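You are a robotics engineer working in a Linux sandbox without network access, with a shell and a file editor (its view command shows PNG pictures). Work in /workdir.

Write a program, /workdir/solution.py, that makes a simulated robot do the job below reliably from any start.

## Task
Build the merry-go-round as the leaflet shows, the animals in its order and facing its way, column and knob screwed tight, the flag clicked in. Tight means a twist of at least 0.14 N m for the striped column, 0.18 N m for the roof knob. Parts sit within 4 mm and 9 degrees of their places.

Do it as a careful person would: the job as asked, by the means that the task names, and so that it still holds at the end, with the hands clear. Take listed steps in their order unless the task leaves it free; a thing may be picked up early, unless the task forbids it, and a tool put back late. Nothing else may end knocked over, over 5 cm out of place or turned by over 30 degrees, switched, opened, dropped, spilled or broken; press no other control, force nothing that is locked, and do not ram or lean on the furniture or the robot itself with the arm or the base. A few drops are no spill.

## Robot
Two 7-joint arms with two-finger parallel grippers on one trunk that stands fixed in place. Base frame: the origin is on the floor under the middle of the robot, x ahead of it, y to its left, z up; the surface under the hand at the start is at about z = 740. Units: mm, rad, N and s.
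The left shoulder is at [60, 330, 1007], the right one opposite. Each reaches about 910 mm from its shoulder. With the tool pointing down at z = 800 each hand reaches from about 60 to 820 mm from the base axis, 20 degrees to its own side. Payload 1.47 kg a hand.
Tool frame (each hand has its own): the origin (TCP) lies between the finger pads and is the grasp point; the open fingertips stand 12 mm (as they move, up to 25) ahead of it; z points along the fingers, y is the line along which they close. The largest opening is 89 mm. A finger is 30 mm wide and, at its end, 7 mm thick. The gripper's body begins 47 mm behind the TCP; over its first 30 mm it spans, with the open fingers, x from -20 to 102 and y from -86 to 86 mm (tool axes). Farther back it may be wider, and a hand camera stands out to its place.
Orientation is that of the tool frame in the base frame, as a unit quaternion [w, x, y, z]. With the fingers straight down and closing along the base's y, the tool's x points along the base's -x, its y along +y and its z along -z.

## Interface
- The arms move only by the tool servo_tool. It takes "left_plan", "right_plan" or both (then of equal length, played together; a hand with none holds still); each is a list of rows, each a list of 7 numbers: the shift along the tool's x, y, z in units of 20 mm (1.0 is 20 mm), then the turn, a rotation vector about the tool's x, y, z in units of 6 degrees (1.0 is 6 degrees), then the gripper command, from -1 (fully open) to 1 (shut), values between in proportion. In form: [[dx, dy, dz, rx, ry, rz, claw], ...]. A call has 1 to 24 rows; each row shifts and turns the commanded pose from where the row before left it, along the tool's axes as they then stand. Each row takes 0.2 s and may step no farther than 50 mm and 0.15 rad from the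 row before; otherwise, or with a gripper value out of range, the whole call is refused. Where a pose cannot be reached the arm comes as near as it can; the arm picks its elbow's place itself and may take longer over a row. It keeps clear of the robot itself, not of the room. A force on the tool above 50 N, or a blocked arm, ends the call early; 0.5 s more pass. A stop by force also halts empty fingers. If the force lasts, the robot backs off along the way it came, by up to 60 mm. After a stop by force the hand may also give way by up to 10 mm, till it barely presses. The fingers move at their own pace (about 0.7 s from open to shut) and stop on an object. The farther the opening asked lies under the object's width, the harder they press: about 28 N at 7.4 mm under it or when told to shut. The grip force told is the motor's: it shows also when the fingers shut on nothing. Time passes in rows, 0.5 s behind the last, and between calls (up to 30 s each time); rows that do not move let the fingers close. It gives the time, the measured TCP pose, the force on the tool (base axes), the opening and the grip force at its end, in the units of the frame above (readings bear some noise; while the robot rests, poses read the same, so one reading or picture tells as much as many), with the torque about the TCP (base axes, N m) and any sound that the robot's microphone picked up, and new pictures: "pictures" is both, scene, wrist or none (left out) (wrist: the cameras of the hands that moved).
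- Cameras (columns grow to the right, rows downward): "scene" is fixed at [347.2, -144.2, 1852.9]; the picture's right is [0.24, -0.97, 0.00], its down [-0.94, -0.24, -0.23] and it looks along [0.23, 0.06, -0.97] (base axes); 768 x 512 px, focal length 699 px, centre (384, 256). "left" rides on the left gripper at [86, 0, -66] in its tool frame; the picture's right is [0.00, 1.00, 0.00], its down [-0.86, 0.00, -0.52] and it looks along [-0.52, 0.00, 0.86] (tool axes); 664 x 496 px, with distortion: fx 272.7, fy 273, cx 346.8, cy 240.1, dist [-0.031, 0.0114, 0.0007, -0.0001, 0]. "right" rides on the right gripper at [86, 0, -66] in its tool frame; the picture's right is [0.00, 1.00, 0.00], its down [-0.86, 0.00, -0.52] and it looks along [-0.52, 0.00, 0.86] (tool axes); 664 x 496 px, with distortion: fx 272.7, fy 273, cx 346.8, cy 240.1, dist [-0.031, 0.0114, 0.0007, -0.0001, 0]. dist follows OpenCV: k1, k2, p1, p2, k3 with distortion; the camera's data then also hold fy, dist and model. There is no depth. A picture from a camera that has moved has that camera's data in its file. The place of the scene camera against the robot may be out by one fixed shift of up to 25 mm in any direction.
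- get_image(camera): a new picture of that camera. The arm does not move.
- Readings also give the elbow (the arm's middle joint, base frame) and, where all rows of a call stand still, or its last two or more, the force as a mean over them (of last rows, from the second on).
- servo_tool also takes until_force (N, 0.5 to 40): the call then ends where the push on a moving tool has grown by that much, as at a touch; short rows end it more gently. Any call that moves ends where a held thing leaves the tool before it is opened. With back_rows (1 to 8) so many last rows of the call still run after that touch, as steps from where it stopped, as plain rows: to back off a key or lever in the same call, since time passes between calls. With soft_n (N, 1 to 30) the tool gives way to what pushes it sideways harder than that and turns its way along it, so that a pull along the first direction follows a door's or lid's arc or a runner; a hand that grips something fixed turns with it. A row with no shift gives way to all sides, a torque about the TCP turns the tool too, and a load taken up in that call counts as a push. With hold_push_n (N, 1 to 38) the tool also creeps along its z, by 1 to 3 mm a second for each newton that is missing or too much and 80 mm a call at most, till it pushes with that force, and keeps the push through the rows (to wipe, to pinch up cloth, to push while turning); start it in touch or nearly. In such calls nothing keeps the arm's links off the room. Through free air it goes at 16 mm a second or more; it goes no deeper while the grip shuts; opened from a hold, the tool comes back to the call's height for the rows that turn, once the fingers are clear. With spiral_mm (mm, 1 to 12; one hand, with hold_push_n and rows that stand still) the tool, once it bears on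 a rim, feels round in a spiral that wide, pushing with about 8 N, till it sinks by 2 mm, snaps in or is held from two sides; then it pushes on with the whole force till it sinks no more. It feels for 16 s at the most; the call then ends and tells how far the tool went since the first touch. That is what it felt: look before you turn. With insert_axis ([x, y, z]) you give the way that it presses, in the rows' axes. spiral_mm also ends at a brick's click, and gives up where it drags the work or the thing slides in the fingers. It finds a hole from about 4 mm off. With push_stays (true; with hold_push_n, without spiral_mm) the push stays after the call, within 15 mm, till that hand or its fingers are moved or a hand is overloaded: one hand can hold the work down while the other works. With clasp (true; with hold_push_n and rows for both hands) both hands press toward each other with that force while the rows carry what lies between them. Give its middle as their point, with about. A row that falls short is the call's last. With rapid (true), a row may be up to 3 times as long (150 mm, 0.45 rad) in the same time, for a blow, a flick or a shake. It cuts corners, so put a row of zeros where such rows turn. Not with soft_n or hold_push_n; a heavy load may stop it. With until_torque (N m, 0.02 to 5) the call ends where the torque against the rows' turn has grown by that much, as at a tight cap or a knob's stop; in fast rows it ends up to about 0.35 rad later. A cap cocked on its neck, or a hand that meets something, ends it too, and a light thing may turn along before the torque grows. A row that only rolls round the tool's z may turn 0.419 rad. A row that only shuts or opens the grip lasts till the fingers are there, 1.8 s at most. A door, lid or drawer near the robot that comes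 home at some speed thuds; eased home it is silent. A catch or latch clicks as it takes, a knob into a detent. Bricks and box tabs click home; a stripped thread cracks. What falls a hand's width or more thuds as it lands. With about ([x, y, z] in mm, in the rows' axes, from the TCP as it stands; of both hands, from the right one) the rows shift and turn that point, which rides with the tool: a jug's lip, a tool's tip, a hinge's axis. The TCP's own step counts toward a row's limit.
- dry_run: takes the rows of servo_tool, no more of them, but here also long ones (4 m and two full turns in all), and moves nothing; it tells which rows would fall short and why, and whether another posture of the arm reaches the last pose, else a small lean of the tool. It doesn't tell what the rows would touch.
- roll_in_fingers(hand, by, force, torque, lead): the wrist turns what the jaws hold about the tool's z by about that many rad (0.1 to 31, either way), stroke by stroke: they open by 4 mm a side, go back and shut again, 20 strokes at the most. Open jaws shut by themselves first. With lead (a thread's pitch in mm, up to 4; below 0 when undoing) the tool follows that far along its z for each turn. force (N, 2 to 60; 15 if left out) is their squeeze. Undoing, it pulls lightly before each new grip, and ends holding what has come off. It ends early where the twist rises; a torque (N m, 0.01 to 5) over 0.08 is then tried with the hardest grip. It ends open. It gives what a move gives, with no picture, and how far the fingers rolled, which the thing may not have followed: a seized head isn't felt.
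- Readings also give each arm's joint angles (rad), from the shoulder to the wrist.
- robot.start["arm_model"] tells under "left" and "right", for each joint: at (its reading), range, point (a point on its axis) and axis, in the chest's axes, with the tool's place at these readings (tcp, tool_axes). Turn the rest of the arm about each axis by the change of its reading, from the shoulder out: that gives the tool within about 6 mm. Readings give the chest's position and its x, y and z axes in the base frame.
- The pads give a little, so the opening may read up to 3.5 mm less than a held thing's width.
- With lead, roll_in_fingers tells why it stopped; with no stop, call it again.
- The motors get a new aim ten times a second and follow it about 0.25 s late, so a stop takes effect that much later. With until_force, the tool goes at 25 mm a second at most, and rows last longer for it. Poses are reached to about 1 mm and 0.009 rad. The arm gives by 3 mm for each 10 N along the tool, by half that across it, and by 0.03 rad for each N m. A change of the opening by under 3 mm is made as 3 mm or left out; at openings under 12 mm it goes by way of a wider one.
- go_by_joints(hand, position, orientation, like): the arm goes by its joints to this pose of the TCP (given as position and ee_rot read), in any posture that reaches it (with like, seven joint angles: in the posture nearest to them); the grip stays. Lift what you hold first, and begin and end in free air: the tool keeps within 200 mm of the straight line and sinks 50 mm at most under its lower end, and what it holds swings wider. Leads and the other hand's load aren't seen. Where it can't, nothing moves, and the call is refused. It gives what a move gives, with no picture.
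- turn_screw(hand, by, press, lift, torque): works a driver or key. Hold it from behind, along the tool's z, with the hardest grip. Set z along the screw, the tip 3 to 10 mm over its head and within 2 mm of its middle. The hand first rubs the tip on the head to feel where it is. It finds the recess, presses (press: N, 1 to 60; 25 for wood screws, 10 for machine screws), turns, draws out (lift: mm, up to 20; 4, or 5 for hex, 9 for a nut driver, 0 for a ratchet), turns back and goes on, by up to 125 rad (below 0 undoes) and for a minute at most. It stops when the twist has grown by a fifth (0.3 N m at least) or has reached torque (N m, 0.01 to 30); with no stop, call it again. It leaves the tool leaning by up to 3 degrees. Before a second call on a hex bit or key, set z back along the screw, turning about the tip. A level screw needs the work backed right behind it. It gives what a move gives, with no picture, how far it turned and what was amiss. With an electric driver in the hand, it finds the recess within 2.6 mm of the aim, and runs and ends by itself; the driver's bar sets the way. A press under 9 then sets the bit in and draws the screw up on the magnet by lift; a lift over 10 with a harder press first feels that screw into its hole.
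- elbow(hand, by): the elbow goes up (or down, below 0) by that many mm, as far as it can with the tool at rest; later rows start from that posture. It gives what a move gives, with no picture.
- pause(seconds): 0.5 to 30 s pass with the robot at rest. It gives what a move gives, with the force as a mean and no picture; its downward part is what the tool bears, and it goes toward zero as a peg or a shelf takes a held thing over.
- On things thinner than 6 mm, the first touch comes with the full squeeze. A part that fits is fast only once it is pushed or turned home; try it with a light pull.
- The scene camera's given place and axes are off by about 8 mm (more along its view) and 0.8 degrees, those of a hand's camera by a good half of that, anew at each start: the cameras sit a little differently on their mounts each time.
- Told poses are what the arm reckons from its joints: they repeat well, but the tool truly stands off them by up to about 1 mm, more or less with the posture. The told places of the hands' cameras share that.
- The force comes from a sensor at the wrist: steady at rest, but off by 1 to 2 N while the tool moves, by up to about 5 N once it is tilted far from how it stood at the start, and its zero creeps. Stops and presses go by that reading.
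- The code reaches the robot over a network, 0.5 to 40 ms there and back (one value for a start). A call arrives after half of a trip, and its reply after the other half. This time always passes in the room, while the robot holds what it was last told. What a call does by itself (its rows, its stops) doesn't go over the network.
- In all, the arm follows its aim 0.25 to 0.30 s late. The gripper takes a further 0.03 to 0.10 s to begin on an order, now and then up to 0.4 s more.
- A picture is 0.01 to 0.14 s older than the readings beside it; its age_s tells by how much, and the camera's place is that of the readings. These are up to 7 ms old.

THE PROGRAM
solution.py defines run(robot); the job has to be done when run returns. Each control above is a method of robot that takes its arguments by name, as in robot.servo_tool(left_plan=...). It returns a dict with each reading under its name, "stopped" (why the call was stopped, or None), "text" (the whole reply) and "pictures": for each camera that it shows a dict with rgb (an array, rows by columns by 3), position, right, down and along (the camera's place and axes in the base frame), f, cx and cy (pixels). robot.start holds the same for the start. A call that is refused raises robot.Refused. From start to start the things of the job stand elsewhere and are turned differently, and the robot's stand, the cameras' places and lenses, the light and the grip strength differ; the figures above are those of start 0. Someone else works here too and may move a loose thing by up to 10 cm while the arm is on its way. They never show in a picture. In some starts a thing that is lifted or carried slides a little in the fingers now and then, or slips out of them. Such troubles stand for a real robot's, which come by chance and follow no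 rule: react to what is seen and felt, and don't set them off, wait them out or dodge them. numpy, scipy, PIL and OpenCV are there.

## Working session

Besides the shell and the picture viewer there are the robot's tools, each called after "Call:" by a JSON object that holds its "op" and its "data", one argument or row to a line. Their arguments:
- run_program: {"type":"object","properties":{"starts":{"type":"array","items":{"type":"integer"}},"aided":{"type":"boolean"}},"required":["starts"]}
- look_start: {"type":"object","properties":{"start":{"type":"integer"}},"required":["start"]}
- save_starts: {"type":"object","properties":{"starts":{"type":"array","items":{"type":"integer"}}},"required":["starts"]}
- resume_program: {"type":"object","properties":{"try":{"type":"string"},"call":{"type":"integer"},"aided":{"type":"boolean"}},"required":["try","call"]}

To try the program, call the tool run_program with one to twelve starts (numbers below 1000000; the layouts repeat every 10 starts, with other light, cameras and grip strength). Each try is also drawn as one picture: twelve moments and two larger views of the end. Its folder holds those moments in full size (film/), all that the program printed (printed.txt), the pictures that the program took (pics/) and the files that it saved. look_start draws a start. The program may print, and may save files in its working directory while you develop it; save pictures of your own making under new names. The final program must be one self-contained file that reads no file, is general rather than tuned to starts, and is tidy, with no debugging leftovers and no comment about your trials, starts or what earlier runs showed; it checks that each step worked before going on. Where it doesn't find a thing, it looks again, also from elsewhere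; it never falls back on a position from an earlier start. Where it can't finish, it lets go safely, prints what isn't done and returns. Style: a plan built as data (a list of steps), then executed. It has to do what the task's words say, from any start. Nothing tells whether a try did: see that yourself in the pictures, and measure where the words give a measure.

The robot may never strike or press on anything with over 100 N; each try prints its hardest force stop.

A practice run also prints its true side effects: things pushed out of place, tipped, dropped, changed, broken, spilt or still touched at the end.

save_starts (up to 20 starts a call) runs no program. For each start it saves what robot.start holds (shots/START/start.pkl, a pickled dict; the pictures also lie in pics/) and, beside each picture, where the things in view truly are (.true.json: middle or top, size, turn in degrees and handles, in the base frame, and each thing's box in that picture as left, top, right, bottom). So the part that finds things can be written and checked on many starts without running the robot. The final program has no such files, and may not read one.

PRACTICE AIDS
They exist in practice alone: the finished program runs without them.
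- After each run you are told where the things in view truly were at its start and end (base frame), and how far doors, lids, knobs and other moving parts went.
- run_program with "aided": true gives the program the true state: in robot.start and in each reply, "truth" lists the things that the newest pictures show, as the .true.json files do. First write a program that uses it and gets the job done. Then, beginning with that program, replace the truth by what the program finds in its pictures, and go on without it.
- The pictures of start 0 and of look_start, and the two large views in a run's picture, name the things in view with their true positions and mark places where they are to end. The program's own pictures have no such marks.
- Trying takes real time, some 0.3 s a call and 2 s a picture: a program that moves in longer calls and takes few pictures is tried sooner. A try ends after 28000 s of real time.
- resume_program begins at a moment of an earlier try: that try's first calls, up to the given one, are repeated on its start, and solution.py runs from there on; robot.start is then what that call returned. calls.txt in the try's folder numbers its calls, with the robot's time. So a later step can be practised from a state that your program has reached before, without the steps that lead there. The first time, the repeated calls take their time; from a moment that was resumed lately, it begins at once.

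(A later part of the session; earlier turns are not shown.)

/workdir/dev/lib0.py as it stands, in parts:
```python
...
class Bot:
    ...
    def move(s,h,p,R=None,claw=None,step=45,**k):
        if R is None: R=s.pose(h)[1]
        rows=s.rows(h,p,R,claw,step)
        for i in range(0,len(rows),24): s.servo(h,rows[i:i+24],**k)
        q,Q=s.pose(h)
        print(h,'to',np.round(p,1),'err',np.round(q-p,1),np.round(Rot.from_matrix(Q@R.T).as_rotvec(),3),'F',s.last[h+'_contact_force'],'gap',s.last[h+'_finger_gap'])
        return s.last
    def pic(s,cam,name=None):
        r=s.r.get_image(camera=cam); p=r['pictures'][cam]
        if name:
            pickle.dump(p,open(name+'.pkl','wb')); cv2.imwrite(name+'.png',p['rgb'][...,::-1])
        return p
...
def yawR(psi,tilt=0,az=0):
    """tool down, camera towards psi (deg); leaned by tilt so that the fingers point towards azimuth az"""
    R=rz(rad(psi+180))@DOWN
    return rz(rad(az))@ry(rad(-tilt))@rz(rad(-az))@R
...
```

View /workdir/tmp/a.png

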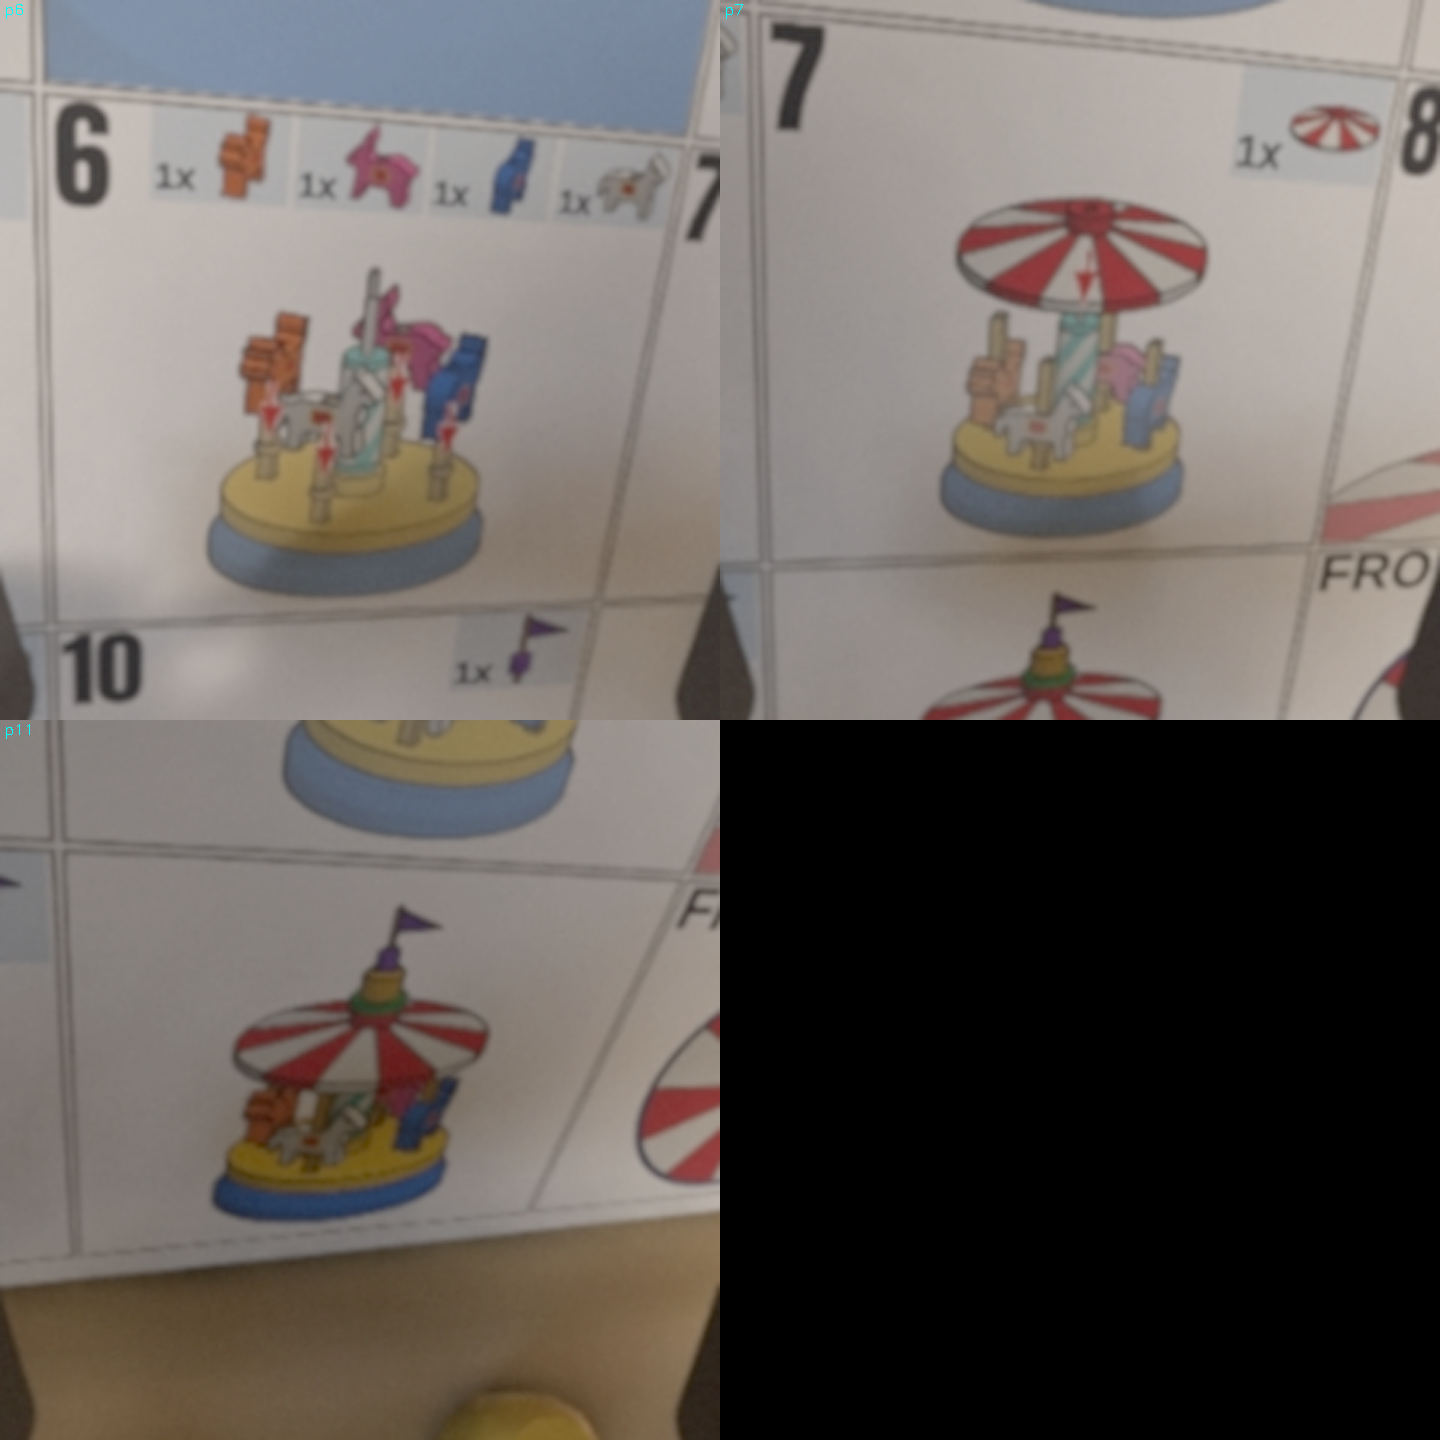

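View /workdir/tmp/b.png

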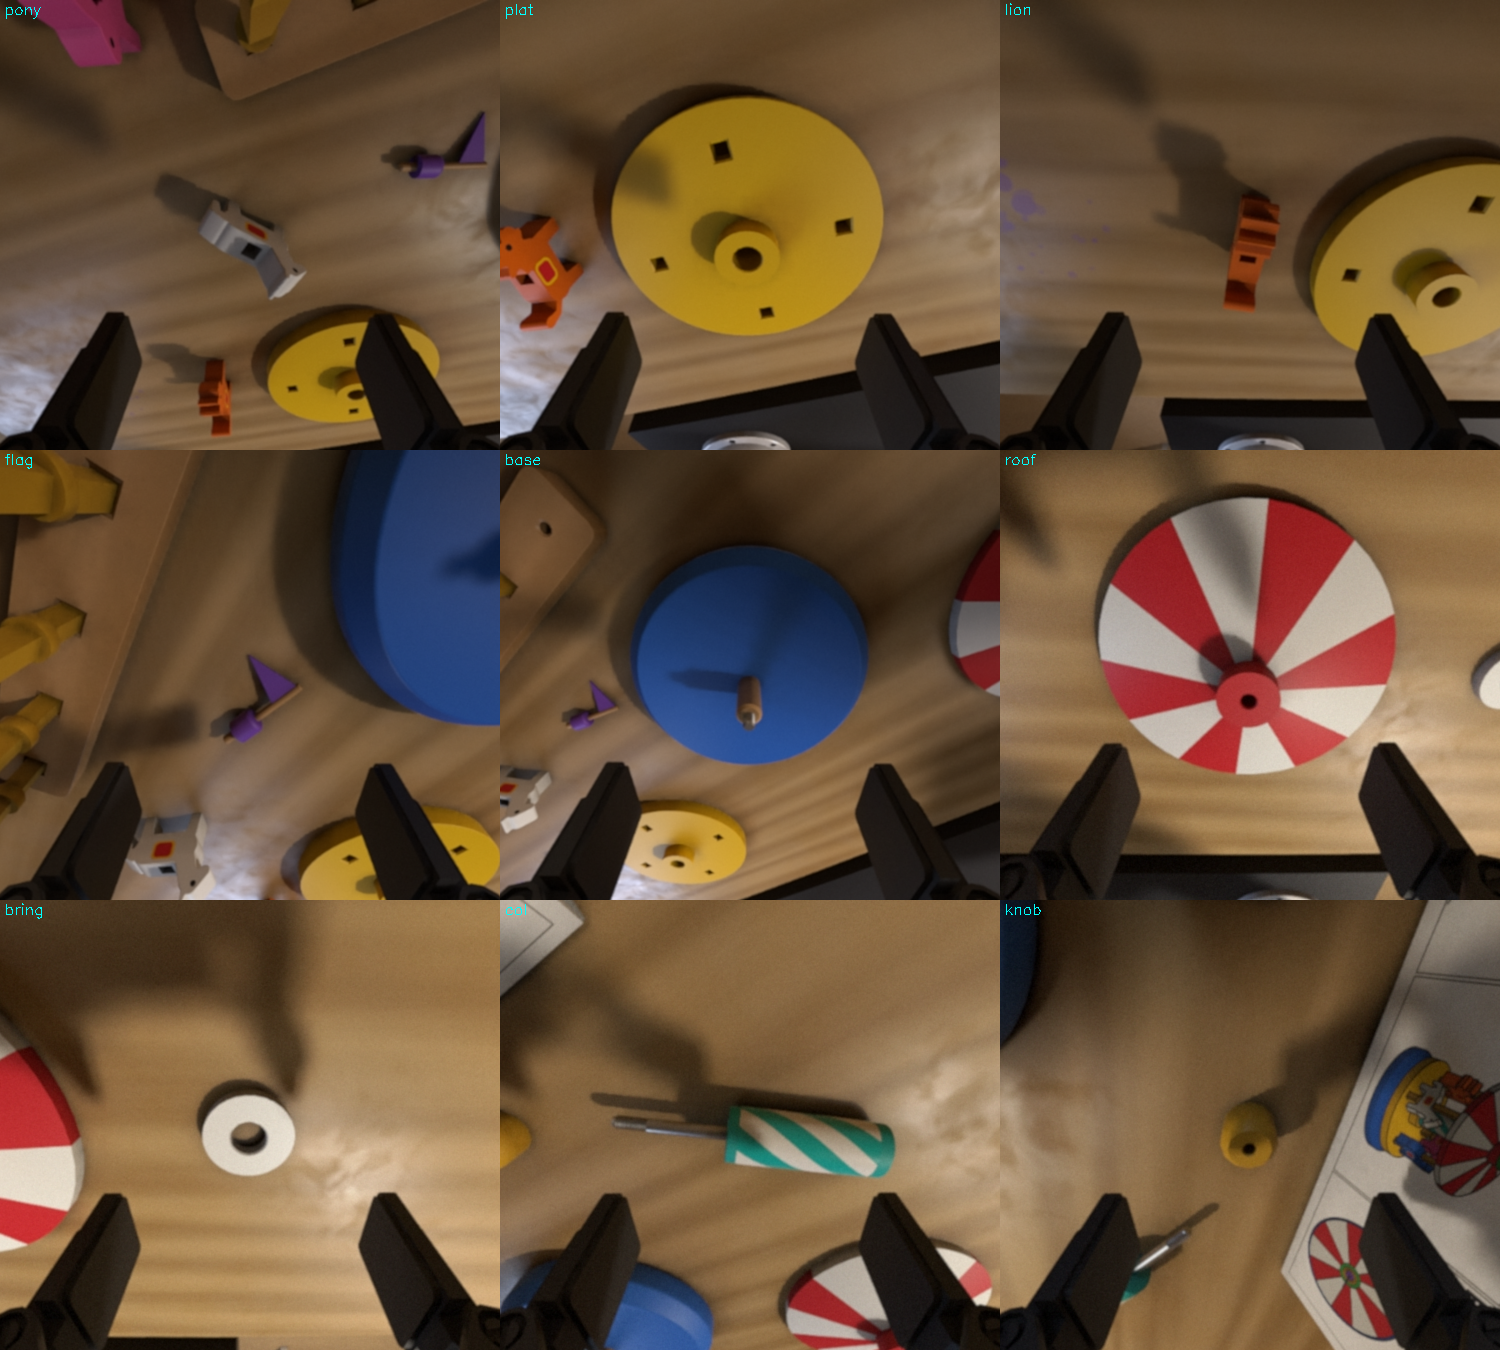

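```bash
cd /workdir; cat dev/lib0.py > solution.py; cat >> solution.py <<'E'
def run(robot):
    b=Bot(robot)
    b.move('right',[400,-350,1080],yawR(90))
    b.move('left',[400,350,1080],yawR(270))
    b.move('right',[450,-300,1080],yawR(0,20))
    b.move('left',[450,300,1080],yawR(0,20))
    b.pic('left','sl'); b.pic('right','sr')
    b.move('left',[700,50,1000],yawR(0,70,-15))
    b.move('left',[770,30,950],yawR(0,70,-15))
    b.pic('left','leaf')
    b.move('left',[450,300,1080],yawR(0,20))
    b.move('left',[200,700,1080],yawR(60))
    b.move('right',[200,-700,1080],yawR(-60))
    b.pic('scene','scene')
E
```

```text
(no output)
```

Call:
{"op": "run_program", "data": {
  "starts": [1,2,3,4,5,6,7,8,9,10]
}}

```text
start 1: the program ran to its end; ended at 26 s after 13 calls; force stops 0; side effects: none; picture: runs/005_start1/film.png
truly, at the start (base frame, mm): merry-go-round base middle [612.0, -51.0, 783.0], turned -90.0 degrees; bearing ring middle [731.0, -269.0, 744.0], turned -15.0 degrees; round platform middle [522.0, 197.0, 756.0], turned -34.0 degrees; square pole middle [762.0, 308.0, 805.0], turned -92.0 degrees; wooden pony middle [584.0, 383.0, 773.0], turned -177.0 degrees; square pole middle [760.0, 253.0, 805.0], turned -92.0 degrees; wooden elephant middle [461.0, 434.0, 770.0], turned -97.0 degrees; square pole middle [758.0, 198.0, 805.0], turned -92.0 degrees; wooden rabbit middle [689.0, 448.0, 774.0], turned 65.0 degrees; square pole middle [756.0, 143.0, 805.0], turned -92.0 degrees; wooden lion middle [471.0, 517.0, 768.0], turned 12.0 degrees; striped roof middle [575.0, -270.0, 763.0], turned -90.0 degrees; crown ring middle [493.0, -465.0, 744.0], turned -113.0 degrees; striped column middle [829.0, -334.0, 756.0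], turned -112.0 degrees; roof knob middle [345.0, -158.0, 753.0], turned -177.0 degrees; peg flag middle [446.0, -97.0, 745.0], turned -78.0 degrees
truly, at the end (base frame, mm): merry-go-round base middle [612.0, -51.0, 783.0], turned -90.0 degrees; bearing ring middle [731.0, -269.0, 744.0], turned -15.0 degrees; round platform middle [522.0, 197.0, 756.0], turned -34.0 degrees; square pole middle [762.0, 308.0, 805.0], turned -92.0 degrees; wooden pony middle [584.0, 383.0, 773.0], turned -177.0 degrees; square pole middle [760.0, 253.0, 805.0], turned -92.0 degrees; wooden elephant middle [461.0, 434.0, 770.0], turned -97.0 degrees; square pole middle [758.0, 198.0, 805.0], turned -92.0 degrees; wooden rabbit middle [689.0, 448.0, 774.0], turned 65.0 degrees; square pole middle [756.0, 143.0, 805.0], turned -92.0 degrees; wooden lion middle [471.0, 517.0, 768.0], turned 12.0 degrees; striped roof middle [575.0, -270.0, 763.0], turned -90.0 degrees; crown ring middle [493.0, -465.0, 744.0], turned -113.0 degrees; striped column middle [829.0, -334.0, 756.0], turned -112.0 degrees; roof knob middle [345.0, -158.0, 753.0], turned -177.0 degrees; peg flag middle [446.0, -97.0, 745.0], turned -78.0 degrees
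right to [ 400 -350 1080] err [-0.2 -0.2 -0.4] [ 0.006 -0.     0.   ] F [-0.2, 0.0, 0.1] gap 88.8
left to [ 400  350 1080] err [-0.3 -0.2  0.2] [-0.003  0.     0.   ] F [0.2, -0.5, 0.2] gap 88.8
right to [ 450 -300 1080] err [0.4 0.  0.2] [-0.003  0.001 -0.005] F [-0.1, 0.5, 0.4] gap 88.8
left to [ 450  300 1080] err [ 0.3  1.  -0.3] [-0.003 -0.001  0.006] F [-0.3, 0.2, 1.0] gap 88.8
left to [ 700   50 1000] err [-0.6  0.8  0.3] [ 0.008  0.    -0.002] F [0.2, -0.8, 1.2] gap 88.8
left to [770  30 950] err [-0.1 -1.4  0.2] [-0.003 -0.    -0.002] F [0.3, -0.5, 1.5] gap 88.8
left to [ 450  300 1080] err [ 0.4 -0.8 -1.8] [-0.004 -0.001 -0.001] F [0.1, -0.2, 1.0] gap 88.8
left to [ 200  700 1080] err [-1.4 -0.7  1.3] [-0.003 -0.002  0.009] F [-0.3, 0.0, -0.3] gap 88.8
right to [ 200 -700 1080] err [-1.3  0.  -0.5] [ 0.005  0.001 -0.002] F [0.4, 0.0, 0.1] gap 88.8

start 2: the program ran to its end; ended at 28 s after 13 calls; force stops 0; side effects: none; picture: runs/005_start2/film.png
truly, at the start (base frame, mm): merry-go-round base middle [590.0, -30.0, 783.0], turned -90.0 degrees; bearing ring middle [397.0, -479.0, 744.0], turned -77.0 degrees; round platform middle [441.0, 199.0, 756.0], turned 76.0 degrees; square pole middle [737.0, 344.0, 805.0], turned -86.0 degrees; wooden pony middle [339.0, 419.0, 773.0], turned 170.0 degrees; square pole middle [741.0, 290.0, 805.0], turned -86.0 degrees; wooden elephant middle [455.0, 372.0, 770.0], turned -151.0 degrees; square pole middle [745.0, 235.0, 805.0], turned -86.0 degrees; wooden rabbit middle [624.0, 416.0, 774.0], turned -179.0 degrees; square pole middle [748.0, 180.0, 805.0], turned -86.0 degrees; wooden lion middle [642.0, 118.0, 768.0], turned -161.0 degrees; striped roof middle [455.0, -274.0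, 763.0], turned -113.0 degrees; crown ring middle [496.0, -504.0, 744.0], turned -100.0 degrees; striped column middle [720.0, -510.0, 756.0], turned 16.0 degrees; roof knob middle [758.0, -280.0, 753.0], turned 30.0 degrees; peg flag middle [610.0, -253.0, 745.0], turned -82.0 degrees
truly, at the end (base frame, mm): merry-go-round base middle [590.0, -30.0, 783.0], turned -90.0 degrees; bearing ring middle [397.0, -479.0, 744.0], turned -77.0 degrees; round platform middle [441.0, 199.0, 756.0], turned 76.0 degrees; square pole middle [737.0, 344.0, 805.0], turned -86.0 degrees; wooden pony middle [339.0, 419.0, 773.0], turned 170.0 degrees; square pole middle [741.0, 290.0, 805.0], turned -86.0 degrees; wooden elephant middle [455.0, 372.0, 770.0], turned -151.0 degrees; square pole middle [745.0, 235.0, 805.0], turned -86.0 degrees; wooden rabbit middle [624.0, 416.0, 774.0], turned -179.0 degrees; square pole middle [748.0, 180.0, 805.0], turned -86.0 degrees; wooden lion middle [642.0, 118.0, 768.0], turned -161.0 degrees; striped roof middle [455.0, -274.0, 763.0], turned -113.0 degrees; crown ring middle [496.0, -504.0, 744.0], turned -100.0 degrees; striped column middle [720.0, -510.0, 756.0], turned 16.0 degrees; roof knob middle [758.0, -280.0, 753.0], turned 30.0 degrees; peg flag middle [610.0, -253.0, 745.0], turned -82.0 degrees
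right to [ 400 -350 1080] err [0.3 0.2 0. ] [ 0.003 -0.003  0.   ] F [0.2, 0.0, 0.0] gap 88.8
left to [ 400  350 1080] err [-0.8  0.3  0.5] [ 0.004 -0.001  0.006] F [-0.5, -0.5, -0.1] gap 88.8
right to [ 450 -300 1080] err [ 0.2 -0.8 -0.4] [-0.006  0.01  -0.003] F [0.0, -0.6, 1.0] gap 88.8
left to [ 450  300 1080] err [ 0.5 -0.1  0.2] [-0.001 -0.001  0.004] F [-0.6, -0.6, -0.5] gap 88.8
left to [ 700   50 1000] err [-0.9  0.6  1.5] [-0.003  0.002 -0.005] F [-0.4, -0.4, 0.3] gap 88.8
left to [770  30 950] err [-0.1 -0.9 -0.5] [-0.004 -0.005  0.003] F [0.1, -0.5, 0.0] gap 88.8
left to [ 450  300 1080] err [ 1.1 -0.7  1.8] [0.008 0.003 0.001] F [0.1, -0.2, 0.1] gap 88.8
left to [ 200  700 1080] err [-0.1  1.  -1.3] [-0.003 -0.006  0.   ] F [-0.2, -0.1, -0.3] gap 88.8
right to [ 200 -700 1080] err [-0.3  0.4 -0.5] [-0.002 -0.003 -0.   ] F [-0.2, 0.0, 0.6] gap 88.8

start 3: the program ran to its end; ended at 27 s after 13 calls; force stops 0; side effects: none; picture: runs/005_start3/film.png
truly, at the start (base frame, mm): merry-go-round base middle [588.0, -67.0, 783.0], turned -87.0 degrees; bearing ring middle [631.0, -487.0, 744.0], turned 123.0 degrees; round platform middle [558.0, 169.0, 756.0], turned 88.0 degrees; square pole middle [735.0, 260.0, 805.0], turned -90.0 degrees; wooden pony middle [368.0, 246.0, 773.0], turned -116.0 degrees; square pole middle [735.0, 205.0, 805.0], turned -90.0 degrees; wooden elephant middle [333.0, 335.0, 770.0], turned -3.0 degrees; square pole middle [735.0, 150.0, 805.0], turned -90.0 degrees; wooden rabbit middle [797.0, 339.0, 774.0], turned -94.0 degrees; square pole middle [735.0, 95.0, 805.0], turned -90.0 degrees; wooden lion middle [603.0, 361.0, 768.0], turned -39.0 degrees; striped roof middle [596.0, -323.0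, 763.0], turned -87.0 degrees; crown ring middle [589.0, -580.0, 744.0], turned 97.0 degrees; striped column middle [442.0, -221.0, 756.0], turned -83.0 degrees; roof knob middle [759.0, -222.0, 753.0], turned 41.0 degrees; peg flag middle [433.0, -76.0, 745.0], turned -55.0 degrees
truly, at the end (base frame, mm): merry-go-round base middle [588.0, -67.0, 783.0], turned -87.0 degrees; bearing ring middle [631.0, -487.0, 744.0], turned 123.0 degrees; round platform middle [558.0, 169.0, 756.0], turned 88.0 degrees; square pole middle [735.0, 260.0, 805.0], turned -90.0 degrees; wooden pony middle [368.0, 246.0, 773.0], turned -116.0 degrees; square pole middle [735.0, 205.0, 805.0], turned -90.0 degrees; wooden elephant middle [333.0, 335.0, 770.0], turned -3.0 degrees; square pole middle [735.0, 150.0, 805.0], turned -90.0 degrees; wooden rabbit middle [797.0, 339.0, 774.0], turned -94.0 degrees; square pole middle [735.0, 95.0, 805.0], turned -90.0 degrees; wooden lion middle [603.0, 361.0, 768.0], turned -39.0 degrees; striped roof middle [596.0, -323.0, 763.0], turned -87.0 degrees; crown ring middle [589.0, -580.0, 744.0], turned 97.0 degrees; striped column middle [442.0, -221.0, 756.0], turned -83.0 degrees; roof knob middle [759.0, -222.0, 753.0], turned 41.0 degrees; peg flag middle [433.0, -76.0, 745.0], turned -55.0 degrees
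right to [ 400 -350 1080] err [0.2 0.  0.3] [ 0.003 -0.003 -0.001] F [0.4, -0.4, 0.0] gap 88.8
left to [ 400  350 1080] err [-0.5  0.7  0.5] [-0.001 -0.001 -0.003] F [-0.3, 0.4, -0.2] gap 88.8
right to [ 450 -300 1080] err [-0.1 -0.9 -0.5] [-0.001  0.003 -0.006] F [-0.1, -0.7, -0.1] gap 88.8
left to [ 450  300 1080] err [ 0.8  0.9 -1.1] [-0.003  0.007  0.006] F [0.1, 0.7, 0.6] gap 88.8
left to [ 700   50 1000] err [ 0.1 -1.2  0.5] [-0.002 -0.005 -0.003] F [-0.1, 1.6, 0.0] gap 88.8
left to [770  30 950] err [-0.9  0.4  0. ] [-0.001  0.003 -0.001] F [-0.2, 1.5, 0.3] gap 88.8
left to [ 450  300 1080] err [-0.1 -1.5  0.5] [ 0.003 -0.005 -0.006] F [0.2, 0.6, 0.5] gap 88.8
left to [ 200  700 1080] err [-1.6 -0.6  2.3] [0.004 0.005 0.003] F [0.1, -0.1, 0.0] gap 88.8
right to [ 200 -700 1080] err [ 1.6  0.1 -0.4] [-0.001 -0.002  0.002] F [-0.2, -0.3, 0.3] gap 88.8

start 4: the program ran to its end; ended at 25 s after 13 calls; force stops 0; side effects: none; picture: runs/005_start4/film.png
truly, at the start (base frame, mm): merry-go-round base middle [554.0, -33.0, 783.0], turned -85.0 degrees; bearing ring middle [523.0, -451.0, 744.0], turned 54.0 degrees; round platform middle [579.0, 196.0, 756.0], turned 2.0 degrees; square pole middle [741.0, 353.0, 805.0], turned -95.0 degrees; wooden pony middle [474.0, 394.0, 773.0], turned -57.0 degrees; square pole middle [736.0, 299.0, 805.0], turned -95.0 degrees; wooden elephant middle [403.0, 268.0, 770.0], turned 116.0 degrees; square pole middle [732.0, 244.0, 805.0], turned -95.0 degrees; wooden rabbit middle [380.0, 416.0, 774.0], turned -67.0 degrees; square pole middle [727.0, 189.0, 805.0], turned -95.0 degrees; wooden lion middle [623.0, 472.0, 768.0], turned -136.0 degrees; striped roof middle [516.0, -269.0,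 763.0], turned -85.0 degrees; crown ring middle [644.0, -510.0, 744.0], turned -20.0 degrees; striped column middle [695.0, -129.0, 756.0], turned -89.0 degrees; roof knob middle [712.0, -341.0, 753.0], turned -92.0 degrees; peg flag middle [742.0, -212.0, 745.0], turned 108.0 degrees
truly, at the end (base frame, mm): merry-go-round base middle [554.0, -33.0, 783.0], turned -85.0 degrees; bearing ring middle [523.0, -451.0, 744.0], turned 54.0 degrees; round platform middle [579.0, 196.0, 756.0], turned 2.0 degrees; square pole middle [741.0, 353.0, 805.0], turned -95.0 degrees; wooden pony middle [474.0, 394.0, 773.0], turned -57.0 degrees; square pole middle [736.0, 299.0, 805.0], turned -95.0 degrees; wooden elephant middle [403.0, 268.0, 770.0], turned 116.0 degrees; square pole middle [732.0, 244.0, 805.0], turned -95.0 degrees; wooden rabbit middle [380.0, 416.0, 774.0], turned -67.0 degrees; square pole middle [727.0, 189.0, 805.0], turned -95.0 degrees; wooden lion middle [623.0, 472.0, 768.0], turned -136.0 degrees; striped roof middle [516.0, -269.0, 763.0], turned -85.0 degrees; crown ring middle [644.0, -510.0, 744.0], turned -20.0 degrees; striped column middle [695.0, -129.0, 756.0], turned -89.0 degrees; roof knob middle [712.0, -341.0, 753.0], turned -92.0 degrees; peg flag middle [742.0, -212.0, 745.0], turned 108.0 degrees
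right to [ 400 -350 1080] err [ 0.5  0.3 -0.3] [0.    0.003 0.   ] F [0.0, 0.2, 0.1] gap 88.8
left to [ 400  350 1080] err [-0.4 -0.9  0.4] [ 0.003  0.003 -0.003] F [0.0, -0.4, 0.1] gap 88.8
right to [ 450 -300 1080] err [-0.1  0.  -0.1] [ 0.    -0.001 -0.002] F [-0.2, 1.0, 0.8] gap 88.8
left to [ 450  300 1080] err [-0.1  0.5  0. ] [-0.001 -0.001  0.004] F [0.2, 0.2, 0.2] gap 88.8
left to [ 700   50 1000] err [-0.7 -2.2  0. ] [-0.005  0.007 -0.002] F [0.1, -0.5, 0.3] gap 88.8
left to [770  30 950] err [0.9 1.2 1.3] [ 0.003 -0.006  0.001] F [0.5, 0.2, 0.1] gap 88.8
left to [ 450  300 1080] err [-0.6  0.2 -0.5] [ 0.002 -0.003 -0.002] F [0.2, 0.0, 0.8] gap 88.8
left to [ 200  700 1080] err [-0.8 -0.3 -0.5] [-0.007  0.     0.002] F [0.5, 0.2, 0.1] gap 88.8
right to [ 200 -700 1080] err [-0.7  0.1 -1. ] [ 0.002 -0.004  0.002] F [-0.3, -0.2, 0.3] gap 88.8

start 5: the program ran to its end; ended at 25 s after 13 calls; force stops 0; side effects: none; picture: runs/005_start5/film.png
truly, at the start (base frame, mm): merry-go-round base middle [590.0, -30.0, 783.0], turned -90.0 degrees; bearing ring middle [354.0, -335.0, 744.0], turned -97.0 degrees; round platform middle [570.0, 187.0, 756.0], turned -3.0 degrees; square pole middle [752.0, 300.0, 805.0], turned -92.0 degrees; wooden pony middle [378.0, 306.0, 773.0], turned -96.0 degrees; square pole middle [750.0, 245.0, 805.0], turned -92.0 degrees; wooden elephant middle [572.0, 476.0, 770.0], turned 58.0 degrees; square pole middle [749.0, 190.0, 805.0], turned -92.0 degrees; wooden rabbit middle [580.0, 374.0, 774.0], turned 179.0 degrees; square pole middle [747.0, 135.0, 805.0], turned -92.0 degrees; wooden lion middle [717.0, 413.0, 768.0], turned 101.0 degrees; striped roof middle [599.0, -286.0, 763.0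], turned -100.0 degrees; crown ring middle [429.0, -85.0, 744.0], turned 70.0 degrees; striped column middle [411.0, -396.0, 756.0], turned 120.0 degrees; roof knob middle [728.0, -430.0, 753.0], turned 78.0 degrees; peg flag middle [771.0, -238.0, 745.0], turned 157.0 degrees
truly, at the end (base frame, mm): merry-go-round base middle [590.0, -30.0, 783.0], turned -90.0 degrees; bearing ring middle [354.0, -335.0, 744.0], turned -97.0 degrees; round platform middle [570.0, 187.0, 756.0], turned -3.0 degrees; square pole middle [752.0, 300.0, 805.0], turned -92.0 degrees; wooden pony middle [378.0, 306.0, 773.0], turned -96.0 degrees; square pole middle [750.0, 245.0, 805.0], turned -92.0 degrees; wooden elephant middle [572.0, 476.0, 770.0], turned 58.0 degrees; square pole middle [749.0, 190.0, 805.0], turned -92.0 degrees; wooden rabbit middle [580.0, 374.0, 774.0], turned 179.0 degrees; square pole middle [747.0, 135.0, 805.0], turned -92.0 degrees; wooden lion middle [717.0, 413.0, 768.0], turned 101.0 degrees; striped roof middle [599.0, -286.0, 763.0], turned -100.0 degrees; crown ring middle [429.0, -85.0, 744.0], turned 70.0 degrees; striped column middle [411.0, -396.0, 756.0], turned 120.0 degrees; roof knob middle [728.0, -430.0, 753.0], turned 78.0 degrees; peg flag middle [771.0, -238.0, 745.0], turned 157.0 degrees
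right to [ 400 -350 1080] err [-0.3 -0.4  0.3] [ 0.004 -0.001  0.   ] F [-0.1, 0.1, -0.2] gap 88.7
left to [ 400  350 1080] err [0.2 0.  0.4] [ 0.001 -0.001  0.001] F [0.2, 0.0, -0.1] gap 88.7
right to [ 450 -300 1080] err [ 0.3 -0.4 -1. ] [-0.001  0.007 -0.004] F [0.5, -0.1, 0.4] gap 88.7
left to [ 450  300 1080] err [ 0.1  0.  -0.7] [-0.001  0.001  0.004] F [0.4, 0.2, -0.2] gap 88.7
left to [ 700   50 1000] err [ 0.7 -1.2  2. ] [-0.002  0.     0.001] F [0.4, 0.0, 0.1] gap 88.7
left to [770  30 950] err [-1.2 -0.2  0.4] [ 0.001 -0.     0.   ] F [0.4, -0.1, 0.8] gap 88.7
left to [ 450  300 1080] err [ 2.   1.6 -1.2] [-0.005 -0.001 -0.005] F [0.2, -0.2, 0.2] gap 88.7
left to [ 200  700 1080] err [-2.1 -0.4  2. ] [-0.001  0.002  0.002] F [0.4, -0.3, -0.1] gap 88.7
right to [ 200 -700 1080] err [-0.7  0.1 -0.3] [-0.    -0.004 -0.002] F [0.5, 0.3, 0.2] gap 88.7

start 6: the program ran to its end; ended at 27 s after 13 calls; force stops 0; side effects: none; picture: runs/005_start6/film.png
truly, at the start (base frame, mm): merry-go-round base middle [517.0, -13.0, 783.0], turned 0.0 degrees; bearing ring middle [800.0, -312.0, 744.0], turned -166.0 degrees; round platform middle [419.0, 234.0, 756.0], turned 68.0 degrees; square pole middle [736.0, 231.0, 805.0], turned -87.0 degrees; wooden pony middle [480.0, 455.0, 773.0], turned 100.0 degrees; square pole middle [740.0, 176.0, 805.0], turned -87.0 degrees; wooden elephant middle [560.0, 418.0, 770.0], turned -122.0 degrees; square pole middle [743.0, 121.0, 805.0], turned -87.0 degrees; wooden rabbit middle [665.0, 144.0, 774.0], turned 108.0 degrees; square pole middle [746.0, 66.0, 805.0], turned -87.0 degrees; wooden lion middle [716.0, 326.0, 768.0], turned -29.0 degrees; striped roof middle [550.0, -263.0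, 763.0], turned -110.0 degrees; crown ring middle [380.0, -336.0, 744.0], turned 64.0 degrees; striped column middle [827.0, -462.0, 756.0], turned 10.0 degrees; roof knob middle [713.0, -238.0, 753.0], turned 169.0 degrees; peg flag middle [744.0, -133.0, 745.0], turned -40.0 degrees
truly, at the end (base frame, mm): merry-go-round base middle [517.0, -13.0, 783.0], turned 0.0 degrees; bearing ring middle [800.0, -312.0, 744.0], turned -166.0 degrees; round platform middle [419.0, 234.0, 756.0], turned 68.0 degrees; square pole middle [736.0, 231.0, 805.0], turned -87.0 degrees; wooden pony middle [480.0, 455.0, 773.0], turned 100.0 degrees; square pole middle [740.0, 176.0, 805.0], turned -87.0 degrees; wooden elephant middle [560.0, 418.0, 770.0], turned -122.0 degrees; square pole middle [743.0, 121.0, 805.0], turned -87.0 degrees; wooden rabbit middle [665.0, 144.0, 774.0], turned 108.0 degrees; square pole middle [746.0, 66.0, 805.0], turned -87.0 degrees; wooden lion middle [716.0, 326.0, 768.0], turned -29.0 degrees; striped roof middle [550.0, -263.0, 763.0], turned -110.0 degrees; crown ring middle [380.0, -336.0, 744.0], turned 64.0 degrees; striped column middle [827.0, -462.0, 756.0], turned 10.0 degrees; roof knob middle [713.0, -238.0, 753.0], turned 169.0 degrees; peg flag middle [744.0, -133.0, 745.0], turned -40.0 degrees
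right to [ 400 -350 1080] err [ 0.3 -0.1  0.8] [-0.001 -0.004  0.   ] F [0.1, -0.1, 0.2] gap 88.7
left to [ 400  350 1080] err [-0.2  0.4  0.6] [-0.006  0.     0.003] F [-0.2, 0.0, 0.1] gap 88.7
right to [ 450 -300 1080] err [-0.4 -0.9 -0.9] [ 0.001  0.001 -0.004] F [-0.1, 0.1, 0.3] gap 88.7
left to [ 450  300 1080] err [ 0.3  0.3 -0.3] [0.001 0.005 0.006] F [-0.4, -0.1, 0.4] gap 88.7
left to [ 700   50 1000] err [-0.6 -0.2  2.3] [ 0.    -0.005 -0.006] F [-1.1, -0.9, 1.0] gap 88.7
left to [770  30 950] err [-0.1 -0.7 -0.1] [ 0.003 -0.004  0.005] F [-1.1, -0.8, 1.1] gap 88.7
left to [ 450  300 1080] err [ 2.1  0.  -1.2] [-0.001  0.007 -0.004] F [-0.4, 0.1, -0.1] gap 88.7
left to [ 200  700 1080] err [-1.6 -0.3 -1.2] [-0.002 -0.004  0.007] F [-0.4, -0.3, -0.1] gap 88.7
right to [ 200 -700 1080] err [-0.9  0.7  0.4] [ 0.005  0.001 -0.007] F [0.4, 0.3, 0.2] gap 88.7

start 7: the program ran to its end; ended at 27 s after 13 calls; force stops 0; side effects: none; picture: runs/005_start7/film.png
truly, at the start (base frame, mm): merry-go-round base middle [623.0, -166.0, 783.0], turned -98.0 degrees; bearing ring middle [714.0, -581.0, 744.0], turned 17.0 degrees; round platform middle [482.0, 76.0, 756.0], turned 171.0 degrees; square pole middle [746.0, 219.0, 805.0], turned -98.0 degrees; wooden pony middle [824.0, 214.0, 773.0], turned 69.0 degrees; square pole middle [738.0, 164.0, 805.0], turned -98.0 degrees; wooden elephant middle [637.0, 323.0, 770.0], turned -20.0 degrees; square pole middle [731.0, 110.0, 805.0], turned -98.0 degrees; wooden rabbit middle [486.0, 386.0, 774.0], turned -135.0 degrees; square pole middle [723.0, 55.0, 805.0], turned -98.0 degrees; wooden lion middle [405.0, 242.0, 768.0], turned -119.0 degrees; striped roof middle [424.0, -479.0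, 763.0], turned 169.0 degrees; crown ring middle [830.0, -412.0, 744.0], turned -84.0 degrees; striped column middle [638.0, -449.0, 756.0], turned -94.0 degrees; roof knob middle [401.0, -231.0, 753.0], turned 14.0 degrees; peg flag middle [673.0, 160.0, 745.0], turned 123.0 degrees
truly, at the end (base frame, mm): merry-go-round base middle [623.0, -166.0, 783.0], turned -98.0 degrees; bearing ring middle [714.0, -581.0, 744.0], turned 17.0 degrees; round platform middle [482.0, 76.0, 756.0], turned 171.0 degrees; square pole middle [746.0, 219.0, 805.0], turned -98.0 degrees; wooden pony middle [824.0, 214.0, 773.0], turned 69.0 degrees; square pole middle [738.0, 164.0, 805.0], turned -98.0 degrees; wooden elephant middle [637.0, 323.0, 770.0], turned -20.0 degrees; square pole middle [731.0, 110.0, 805.0], turned -98.0 degrees; wooden rabbit middle [486.0, 386.0, 774.0], turned -135.0 degrees; square pole middle [723.0, 55.0, 805.0], turned -98.0 degrees; wooden lion middle [405.0, 242.0, 768.0], turned -119.0 degrees; striped roof middle [424.0, -479.0, 763.0], turned 169.0 degrees; crown ring middle [830.0, -412.0, 744.0], turned -84.0 degrees; striped column middle [638.0, -449.0, 756.0], turned -94.0 degrees; roof knob middle [401.0, -231.0, 753.0], turned 14.0 degrees; peg flag middle [673.0, 160.0, 745.0], turned 123.0 degrees
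right to [ 400 -350 1080] err [ 0.3 -0.5  0.4] [ 0.003 -0.    -0.003] F [-0.2, 0.3, -0.1] gap 88.7
left to [ 400  350 1080] err [-0.3  0.4  1.1] [-0.003  0.     0.003] F [-0.2, 0.5, 0.4] gap 88.7
right to [ 450 -300 1080] err [0.1 0.3 0.6] [ 0.    -0.009 -0.002] F [0.5, 0.1, 0.3] gap 88.7
left to [ 450  300 1080] err [ 0.5 -0.4 -0.1] [ 0.003 -0.003 -0.004] F [-0.1, 0.9, 0.3] gap 88.7
left to [ 700   50 1000] err [-0.5  1.7 -0.8] [0.006 0.005 0.   ] F [-0.1, 1.1, 0.2] gap 88.7
left to [770  30 950] err [ 0.4 -2.4  0.3] [-0.001 -0.002 -0.   ] F [-0.2, 1.2, 0.4] gap 88.7
left to [ 450  300 1080] err [ 0.9  0.5 -1.3] [-0.004 -0.001  0.001] F [-0.2, 0.0, 0.1] gap 88.7
left to [ 200  700 1080] err [0.2 0.6 0.2] [-0.     0.004 -0.002] F [-0.4, 0.1, 0.2] gap 88.7
right to [ 200 -700 1080] err [-0.4 -0.3  1.3] [ 0.004  0.007 -0.004] F [-0.5, -0.1, 0.0] gap 88.7

start 8: the program ran to its end; ended at 26 s after 13 calls; force stops 0; side effects: none; picture: runs/005_start8/film.png
truly, at the start (base frame, mm): merry-go-round base middle [580.0, -52.0, 783.0], turned 93.0 degrees; bearing ring middle [755.0, -482.0, 744.0], turned 51.0 degrees; round platform middle [599.0, 216.0, 756.0], turned -83.0 degrees; square pole middle [753.0, 359.0, 805.0], turned -92.0 degrees; wooden pony middle [517.0, 407.0, 773.0], turned 148.0 degrees; square pole middle [751.0, 304.0, 805.0], turned -92.0 degrees; wooden elephant middle [359.0, 178.0, 770.0], turned 129.0 degrees; square pole middle [749.0, 249.0, 805.0], turned -92.0 degrees; wooden rabbit middle [603.0, 418.0, 774.0], turned -123.0 degrees; square pole middle [747.0, 194.0, 805.0], turned -92.0 degrees; wooden lion middle [774.0, 472.0, 768.0], turned 111.0 degrees; striped roof middle [555.0, -289.0, 763.0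], turned -91.0 degrees; crown ring middle [573.0, -452.0, 744.0], turned 40.0 degrees; striped column middle [394.0, -428.0, 756.0], turned 4.0 degrees; roof knob middle [747.0, -205.0, 753.0], turned -67.0 degrees; peg flag middle [728.0, -66.0, 745.0], turned 162.0 degrees
truly, at the end (base frame, mm): merry-go-round base middle [580.0, -52.0, 783.0], turned 93.0 degrees; bearing ring middle [755.0, -482.0, 744.0], turned 51.0 degrees; round platform middle [599.0, 216.0, 756.0], turned -83.0 degrees; square pole middle [753.0, 359.0, 805.0], turned -92.0 degrees; wooden pony middle [517.0, 407.0, 773.0], turned 148.0 degrees; square pole middle [751.0, 304.0, 805.0], turned -92.0 degrees; wooden elephant middle [359.0, 178.0, 770.0], turned 129.0 degrees; square pole middle [749.0, 249.0, 805.0], turned -92.0 degrees; wooden rabbit middle [603.0, 418.0, 774.0], turned -123.0 degrees; square pole middle [747.0, 194.0, 805.0], turned -92.0 degrees; wooden lion middle [774.0, 472.0, 768.0], turned 111.0 degrees; striped roof middle [555.0, -289.0, 763.0], turned -91.0 degrees; crown ring middle [573.0, -452.0, 744.0], turned 40.0 degrees; striped column middle [394.0, -428.0, 756.0], turned 4.0 degrees; roof knob middle [747.0, -205.0, 753.0], turned -67.0 degrees; peg flag middle [728.0, -66.0, 745.0], turned 162.0 degrees
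right to [ 400 -350 1080] err [ 0.   0.2 -0.2] [ 0.003 -0.    -0.003] F [0.2, -0.1, -0.2] gap 88.9
left to [ 400  350 1080] err [-0.2  0.4  0.5] [-0.    -0.003 -0.003] F [-0.1, 0.0, -0.2] gap 88.9
right to [ 450 -300 1080] err [ 0.1 -1.   0.2] [-0.002 -0.003 -0.002] F [0.2, -0.2, -0.4] gap 88.9
left to [ 450  300 1080] err [ 0.2  0.2 -0.5] [-0.001  0.003  0.008] F [-0.8, -0.4, -1.1] gap 88.9
left to [ 700   50 1000] err [-1.2 -0.6 -0.7] [ 0.002  0.004 -0.004] F [-0.8, -1.9, -1.0] gap 88.9
left to [770  30 950] err [ 0.1 -1.   1.1] [ 0.    -0.002 -0.002] F [-0.6, -2.5, -0.4] gap 88.9
left to [ 450  300 1080] err [ 0.6  0.3 -1. ] [-0.005 -0.003  0.003] F [-0.7, -0.7, -1.0] gap 88.9
left to [ 200  700 1080] err [-0.3 -0.2  1.9] [0.002 0.001 0.004] F [-0.1, -0.3, -0.3] gap 88.9
right to [ 200 -700 1080] err [0.3 1.5 1.2] [-0.     0.007 -0.   ] F [0.0, 0.2, -0.1] gap 88.9

start 9: the program ran to its end; ended at 25 s after 13 calls; force stops 0; side effects: none; picture: runs/005_start9/film.png
truly, at the start (base frame, mm): merry-go-round base middle [530.0, 76.0, 783.0], turned -71.0 degrees; bearing ring middle [748.0, -104.0, 744.0], turned 43.0 degrees; round platform middle [448.0, 370.0, 756.0], turned -98.0 degrees; square pole middle [765.0, 415.0, 805.0], turned -91.0 degrees; wooden pony middle [816.0, 547.0, 773.0], turned -159.0 degrees; square pole middle [764.0, 360.0, 805.0], turned -91.0 degrees; wooden elephant middle [667.0, 456.0, 770.0], turned 7.0 degrees; square pole middle [763.0, 305.0, 805.0], turned -91.0 degrees; wooden rabbit middle [514.0, 581.0, 774.0], turned 19.0 degrees; square pole middle [762.0, 250.0, 805.0], turned -91.0 degrees; wooden lion middle [398.0, 548.0, 768.0], turned 61.0 degrees; striped roof middle [539.0,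 -305.0, 763.0], turned -78.0 degrees; crown ring middle [742.0, -423.0, 744.0], turned -91.0 degrees; striped column middle [730.0, 70.0, 756.0], turned -110.0 degrees; roof knob middle [531.0, -114.0, 753.0], turned -163.0 degrees; peg flag middle [650.0, 321.0, 745.0], turned 158.0 degrees
truly, at the end (base frame, mm): merry-go-round base middle [530.0, 76.0, 783.0], turned -71.0 degrees; bearing ring middle [748.0, -104.0, 744.0], turned 43.0 degrees; round platform middle [448.0, 370.0, 756.0], turned -98.0 degrees; square pole middle [765.0, 415.0, 805.0], turned -91.0 degrees; wooden pony middle [816.0, 547.0, 773.0], turned -159.0 degrees; square pole middle [764.0, 360.0, 805.0], turned -91.0 degrees; wooden elephant middle [667.0, 456.0, 770.0], turned 7.0 degrees; square pole middle [763.0, 305.0, 805.0], turned -91.0 degrees; wooden rabbit middle [514.0, 581.0, 774.0], turned 19.0 degrees; square pole middle [762.0, 250.0, 805.0], turned -91.0 degrees; wooden lion middle [398.0, 548.0, 768.0], turned 61.0 degrees; striped roof middle [539.0, -305.0, 763.0], turned -78.0 degrees; crown ring middle [742.0, -423.0, 744.0], turned -91.0 degrees; striped column middle [730.0, 70.0, 756.0], turned -110.0 degrees; roof knob middle [531.0, -114.0, 753.0], turned -163.0 degrees; peg flag middle [650.0, 321.0, 745.0], turned 158.0 degrees
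right to [ 400 -350 1080] err [ 0.  -0.3 -0.2] [-0.003  0.006 -0.006] F [0.1, 0.0, 0.1] gap 88.8
left to [ 400  350 1080] err [-0.2  0.2  0.4] [-0.001 -0.001 -0.003] F [0.1, 0.3, 0.0] gap 88.8
right to [ 450 -300 1080] err [ 0.1 -0.5 -0.7] [-0.002 -0.001  0.002] F [0.1, -0.3, 0.3] gap 88.8
left to [ 450  300 1080] err [ 0.7 -0.3  0.1] [-0.001 -0.001  0.004] F [-0.1, -0.8, -0.1] gap 88.8
left to [ 700   50 1000] err [-0.9 -0.2 -0.7] [ 0.002  0.002 -0.001] F [0.6, -0.2, -0.5] gap 88.8
left to [770  30 950] err [-0.6 -0.6  0. ] [ 0.001 -0.     0.   ] F [0.1, 0.2, -0.3] gap 88.8
left to [ 450  300 1080] err [ 0.6  0.6 -0.1] [-0.005 -0.007 -0.005] F [0.3, 0.2, -0.1] gap 88.8
left to [ 200  700 1080] err [-2.2 -0.9  2.1] [0.003 0.006 0.007] F [0.6, -0.1, -0.8] gap 88.8
right to [ 200 -700 1080] err [-1.1  1.6 -0.8] [ 0.004  0.002 -0.004] F [-0.2, 0.1, 0.5] gap 88.8

start 10: the program ran to its end; ended at 27 s after 13 calls; force stops 0; side effects: none; picture: runs/005_start10/film.png
truly, at the start (base frame, mm): merry-go-round base middle [553.0, -40.0, 783.0], turned -96.0 degrees; bearing ring middle [435.0, -475.0, 744.0], turned 82.0 degrees; round platform middle [399.0, 209.0, 756.0], turned -96.0 degrees; square pole middle [723.0, 213.0, 805.0], turned -89.0 degrees; wooden pony middle [611.0, 254.0, 773.0], turned -140.0 degrees; square pole middle [723.0, 158.0, 805.0], turned -89.0 degrees; wooden elephant middle [816.0, 430.0, 770.0], turned -61.0 degrees; square pole middle [724.0, 103.0, 805.0], turned -89.0 degrees; wooden rabbit middle [768.0, 279.0, 774.0], turned 164.0 degrees; square pole middle [724.0, 48.0, 805.0], turned -89.0 degrees; wooden lion middle [438.0, 352.0, 768.0], turned -11.0 degrees; striped roof middle [441.0, -286.0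, 763.0], turned 84.0 degrees; crown ring middle [626.0, -467.0, 744.0], turned 79.0 degrees; striped column middle [681.0, -269.0, 756.0], turned 53.0 degrees; roof knob middle [753.0, -132.0, 753.0], turned -80.0 degrees; peg flag middle [625.0, 109.0, 745.0], turned -18.0 degrees
truly, at the end (base frame, mm): merry-go-round base middle [553.0, -40.0, 783.0], turned -96.0 degrees; bearing ring middle [435.0, -475.0, 744.0], turned 82.0 degrees; round platform middle [399.0, 209.0, 756.0], turned -96.0 degrees; square pole middle [723.0, 213.0, 805.0], turned -89.0 degrees; wooden pony middle [611.0, 254.0, 773.0], turned -140.0 degrees; square pole middle [723.0, 158.0, 805.0], turned -89.0 degrees; wooden elephant middle [816.0, 430.0, 770.0], turned -61.0 degrees; square pole middle [724.0, 103.0, 805.0], turned -89.0 degrees; wooden rabbit middle [768.0, 279.0, 774.0], turned 164.0 degrees; square pole middle [724.0, 48.0, 805.0], turned -89.0 degrees; wooden lion middle [438.0, 352.0, 768.0], turned -11.0 degrees; striped roof middle [441.0, -286.0, 763.0], turned 84.0 degrees; crown ring middle [626.0, -467.0, 744.0], turned 79.0 degrees; striped column middle [681.0, -269.0, 756.0], turned 53.0 degrees; roof knob middle [753.0, -132.0, 753.0], turned -80.0 degrees; peg flag middle [625.0, 109.0, 745.0], turned -18.0 degrees
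right to [ 400 -350 1080] err [ 0.5  0.5 -0.1] [ 0.004 -0.001  0.   ] F [0.2, -0.2, -0.4] gap 88.8
left to [ 400  350 1080] err [-0.4 -0.3 -0.4] [-0.001  0.001  0.003] F [0.0, -0.3, -0.3] gap 88.8
right to [ 450 -300 1080] err [-0.7 -0.8 -0.2] [ 0.001 -0.001 -0.004] F [0.3, -0.2, -0.6] gap 88.8
left to [ 450  300 1080] err [0.3 0.  0. ] [-0.002 -0.001  0.002] F [0.1, 0.0, 0.0] gap 88.8
left to [ 700   50 1000] err [-0.2  0.8  0.3] [ 0.005  0.002 -0.002] F [-0.1, 0.3, -0.3] gap 88.8
left to [770  30 950] err [ 0.3 -0.3 -0.2] [-0.004 -0.    -0.003] F [0.0, 0.1, -0.6] gap 88.8
left to [ 450  300 1080] err [-0.7 -2.1 -0.7] [ 0.006 -0.001  0.003] F [0.0, 0.0, 0.0] gap 88.8
left to [ 200  700 1080] err [-1.1 -0.5 -1.5] [-0.005 -0.003  0.002] F [0.3, 0.2, -0.1] gap 88.8
right to [ 200 -700 1080] err [-1.   0.3  1.9] [ 0.     0.    -0.004] F [0.2, 0.1, -0.1] gap 88.8
```

```bash
cd /workdir; python3 - <<'E'
import cv2,numpy as np
ims=[]
for s in range(1,11):
    im=cv2.imread(f'runs/005_start{s}/leaf.png')
    ims.append(im[100:400,130:530])
ims+= [ims[0]*0]*2
cv2.imwrite('tmp/a.png',np.vstack([np.hstack(ims[i:i+4]) for i in (0,4,8)]))
E
```

```text
(no output)
```

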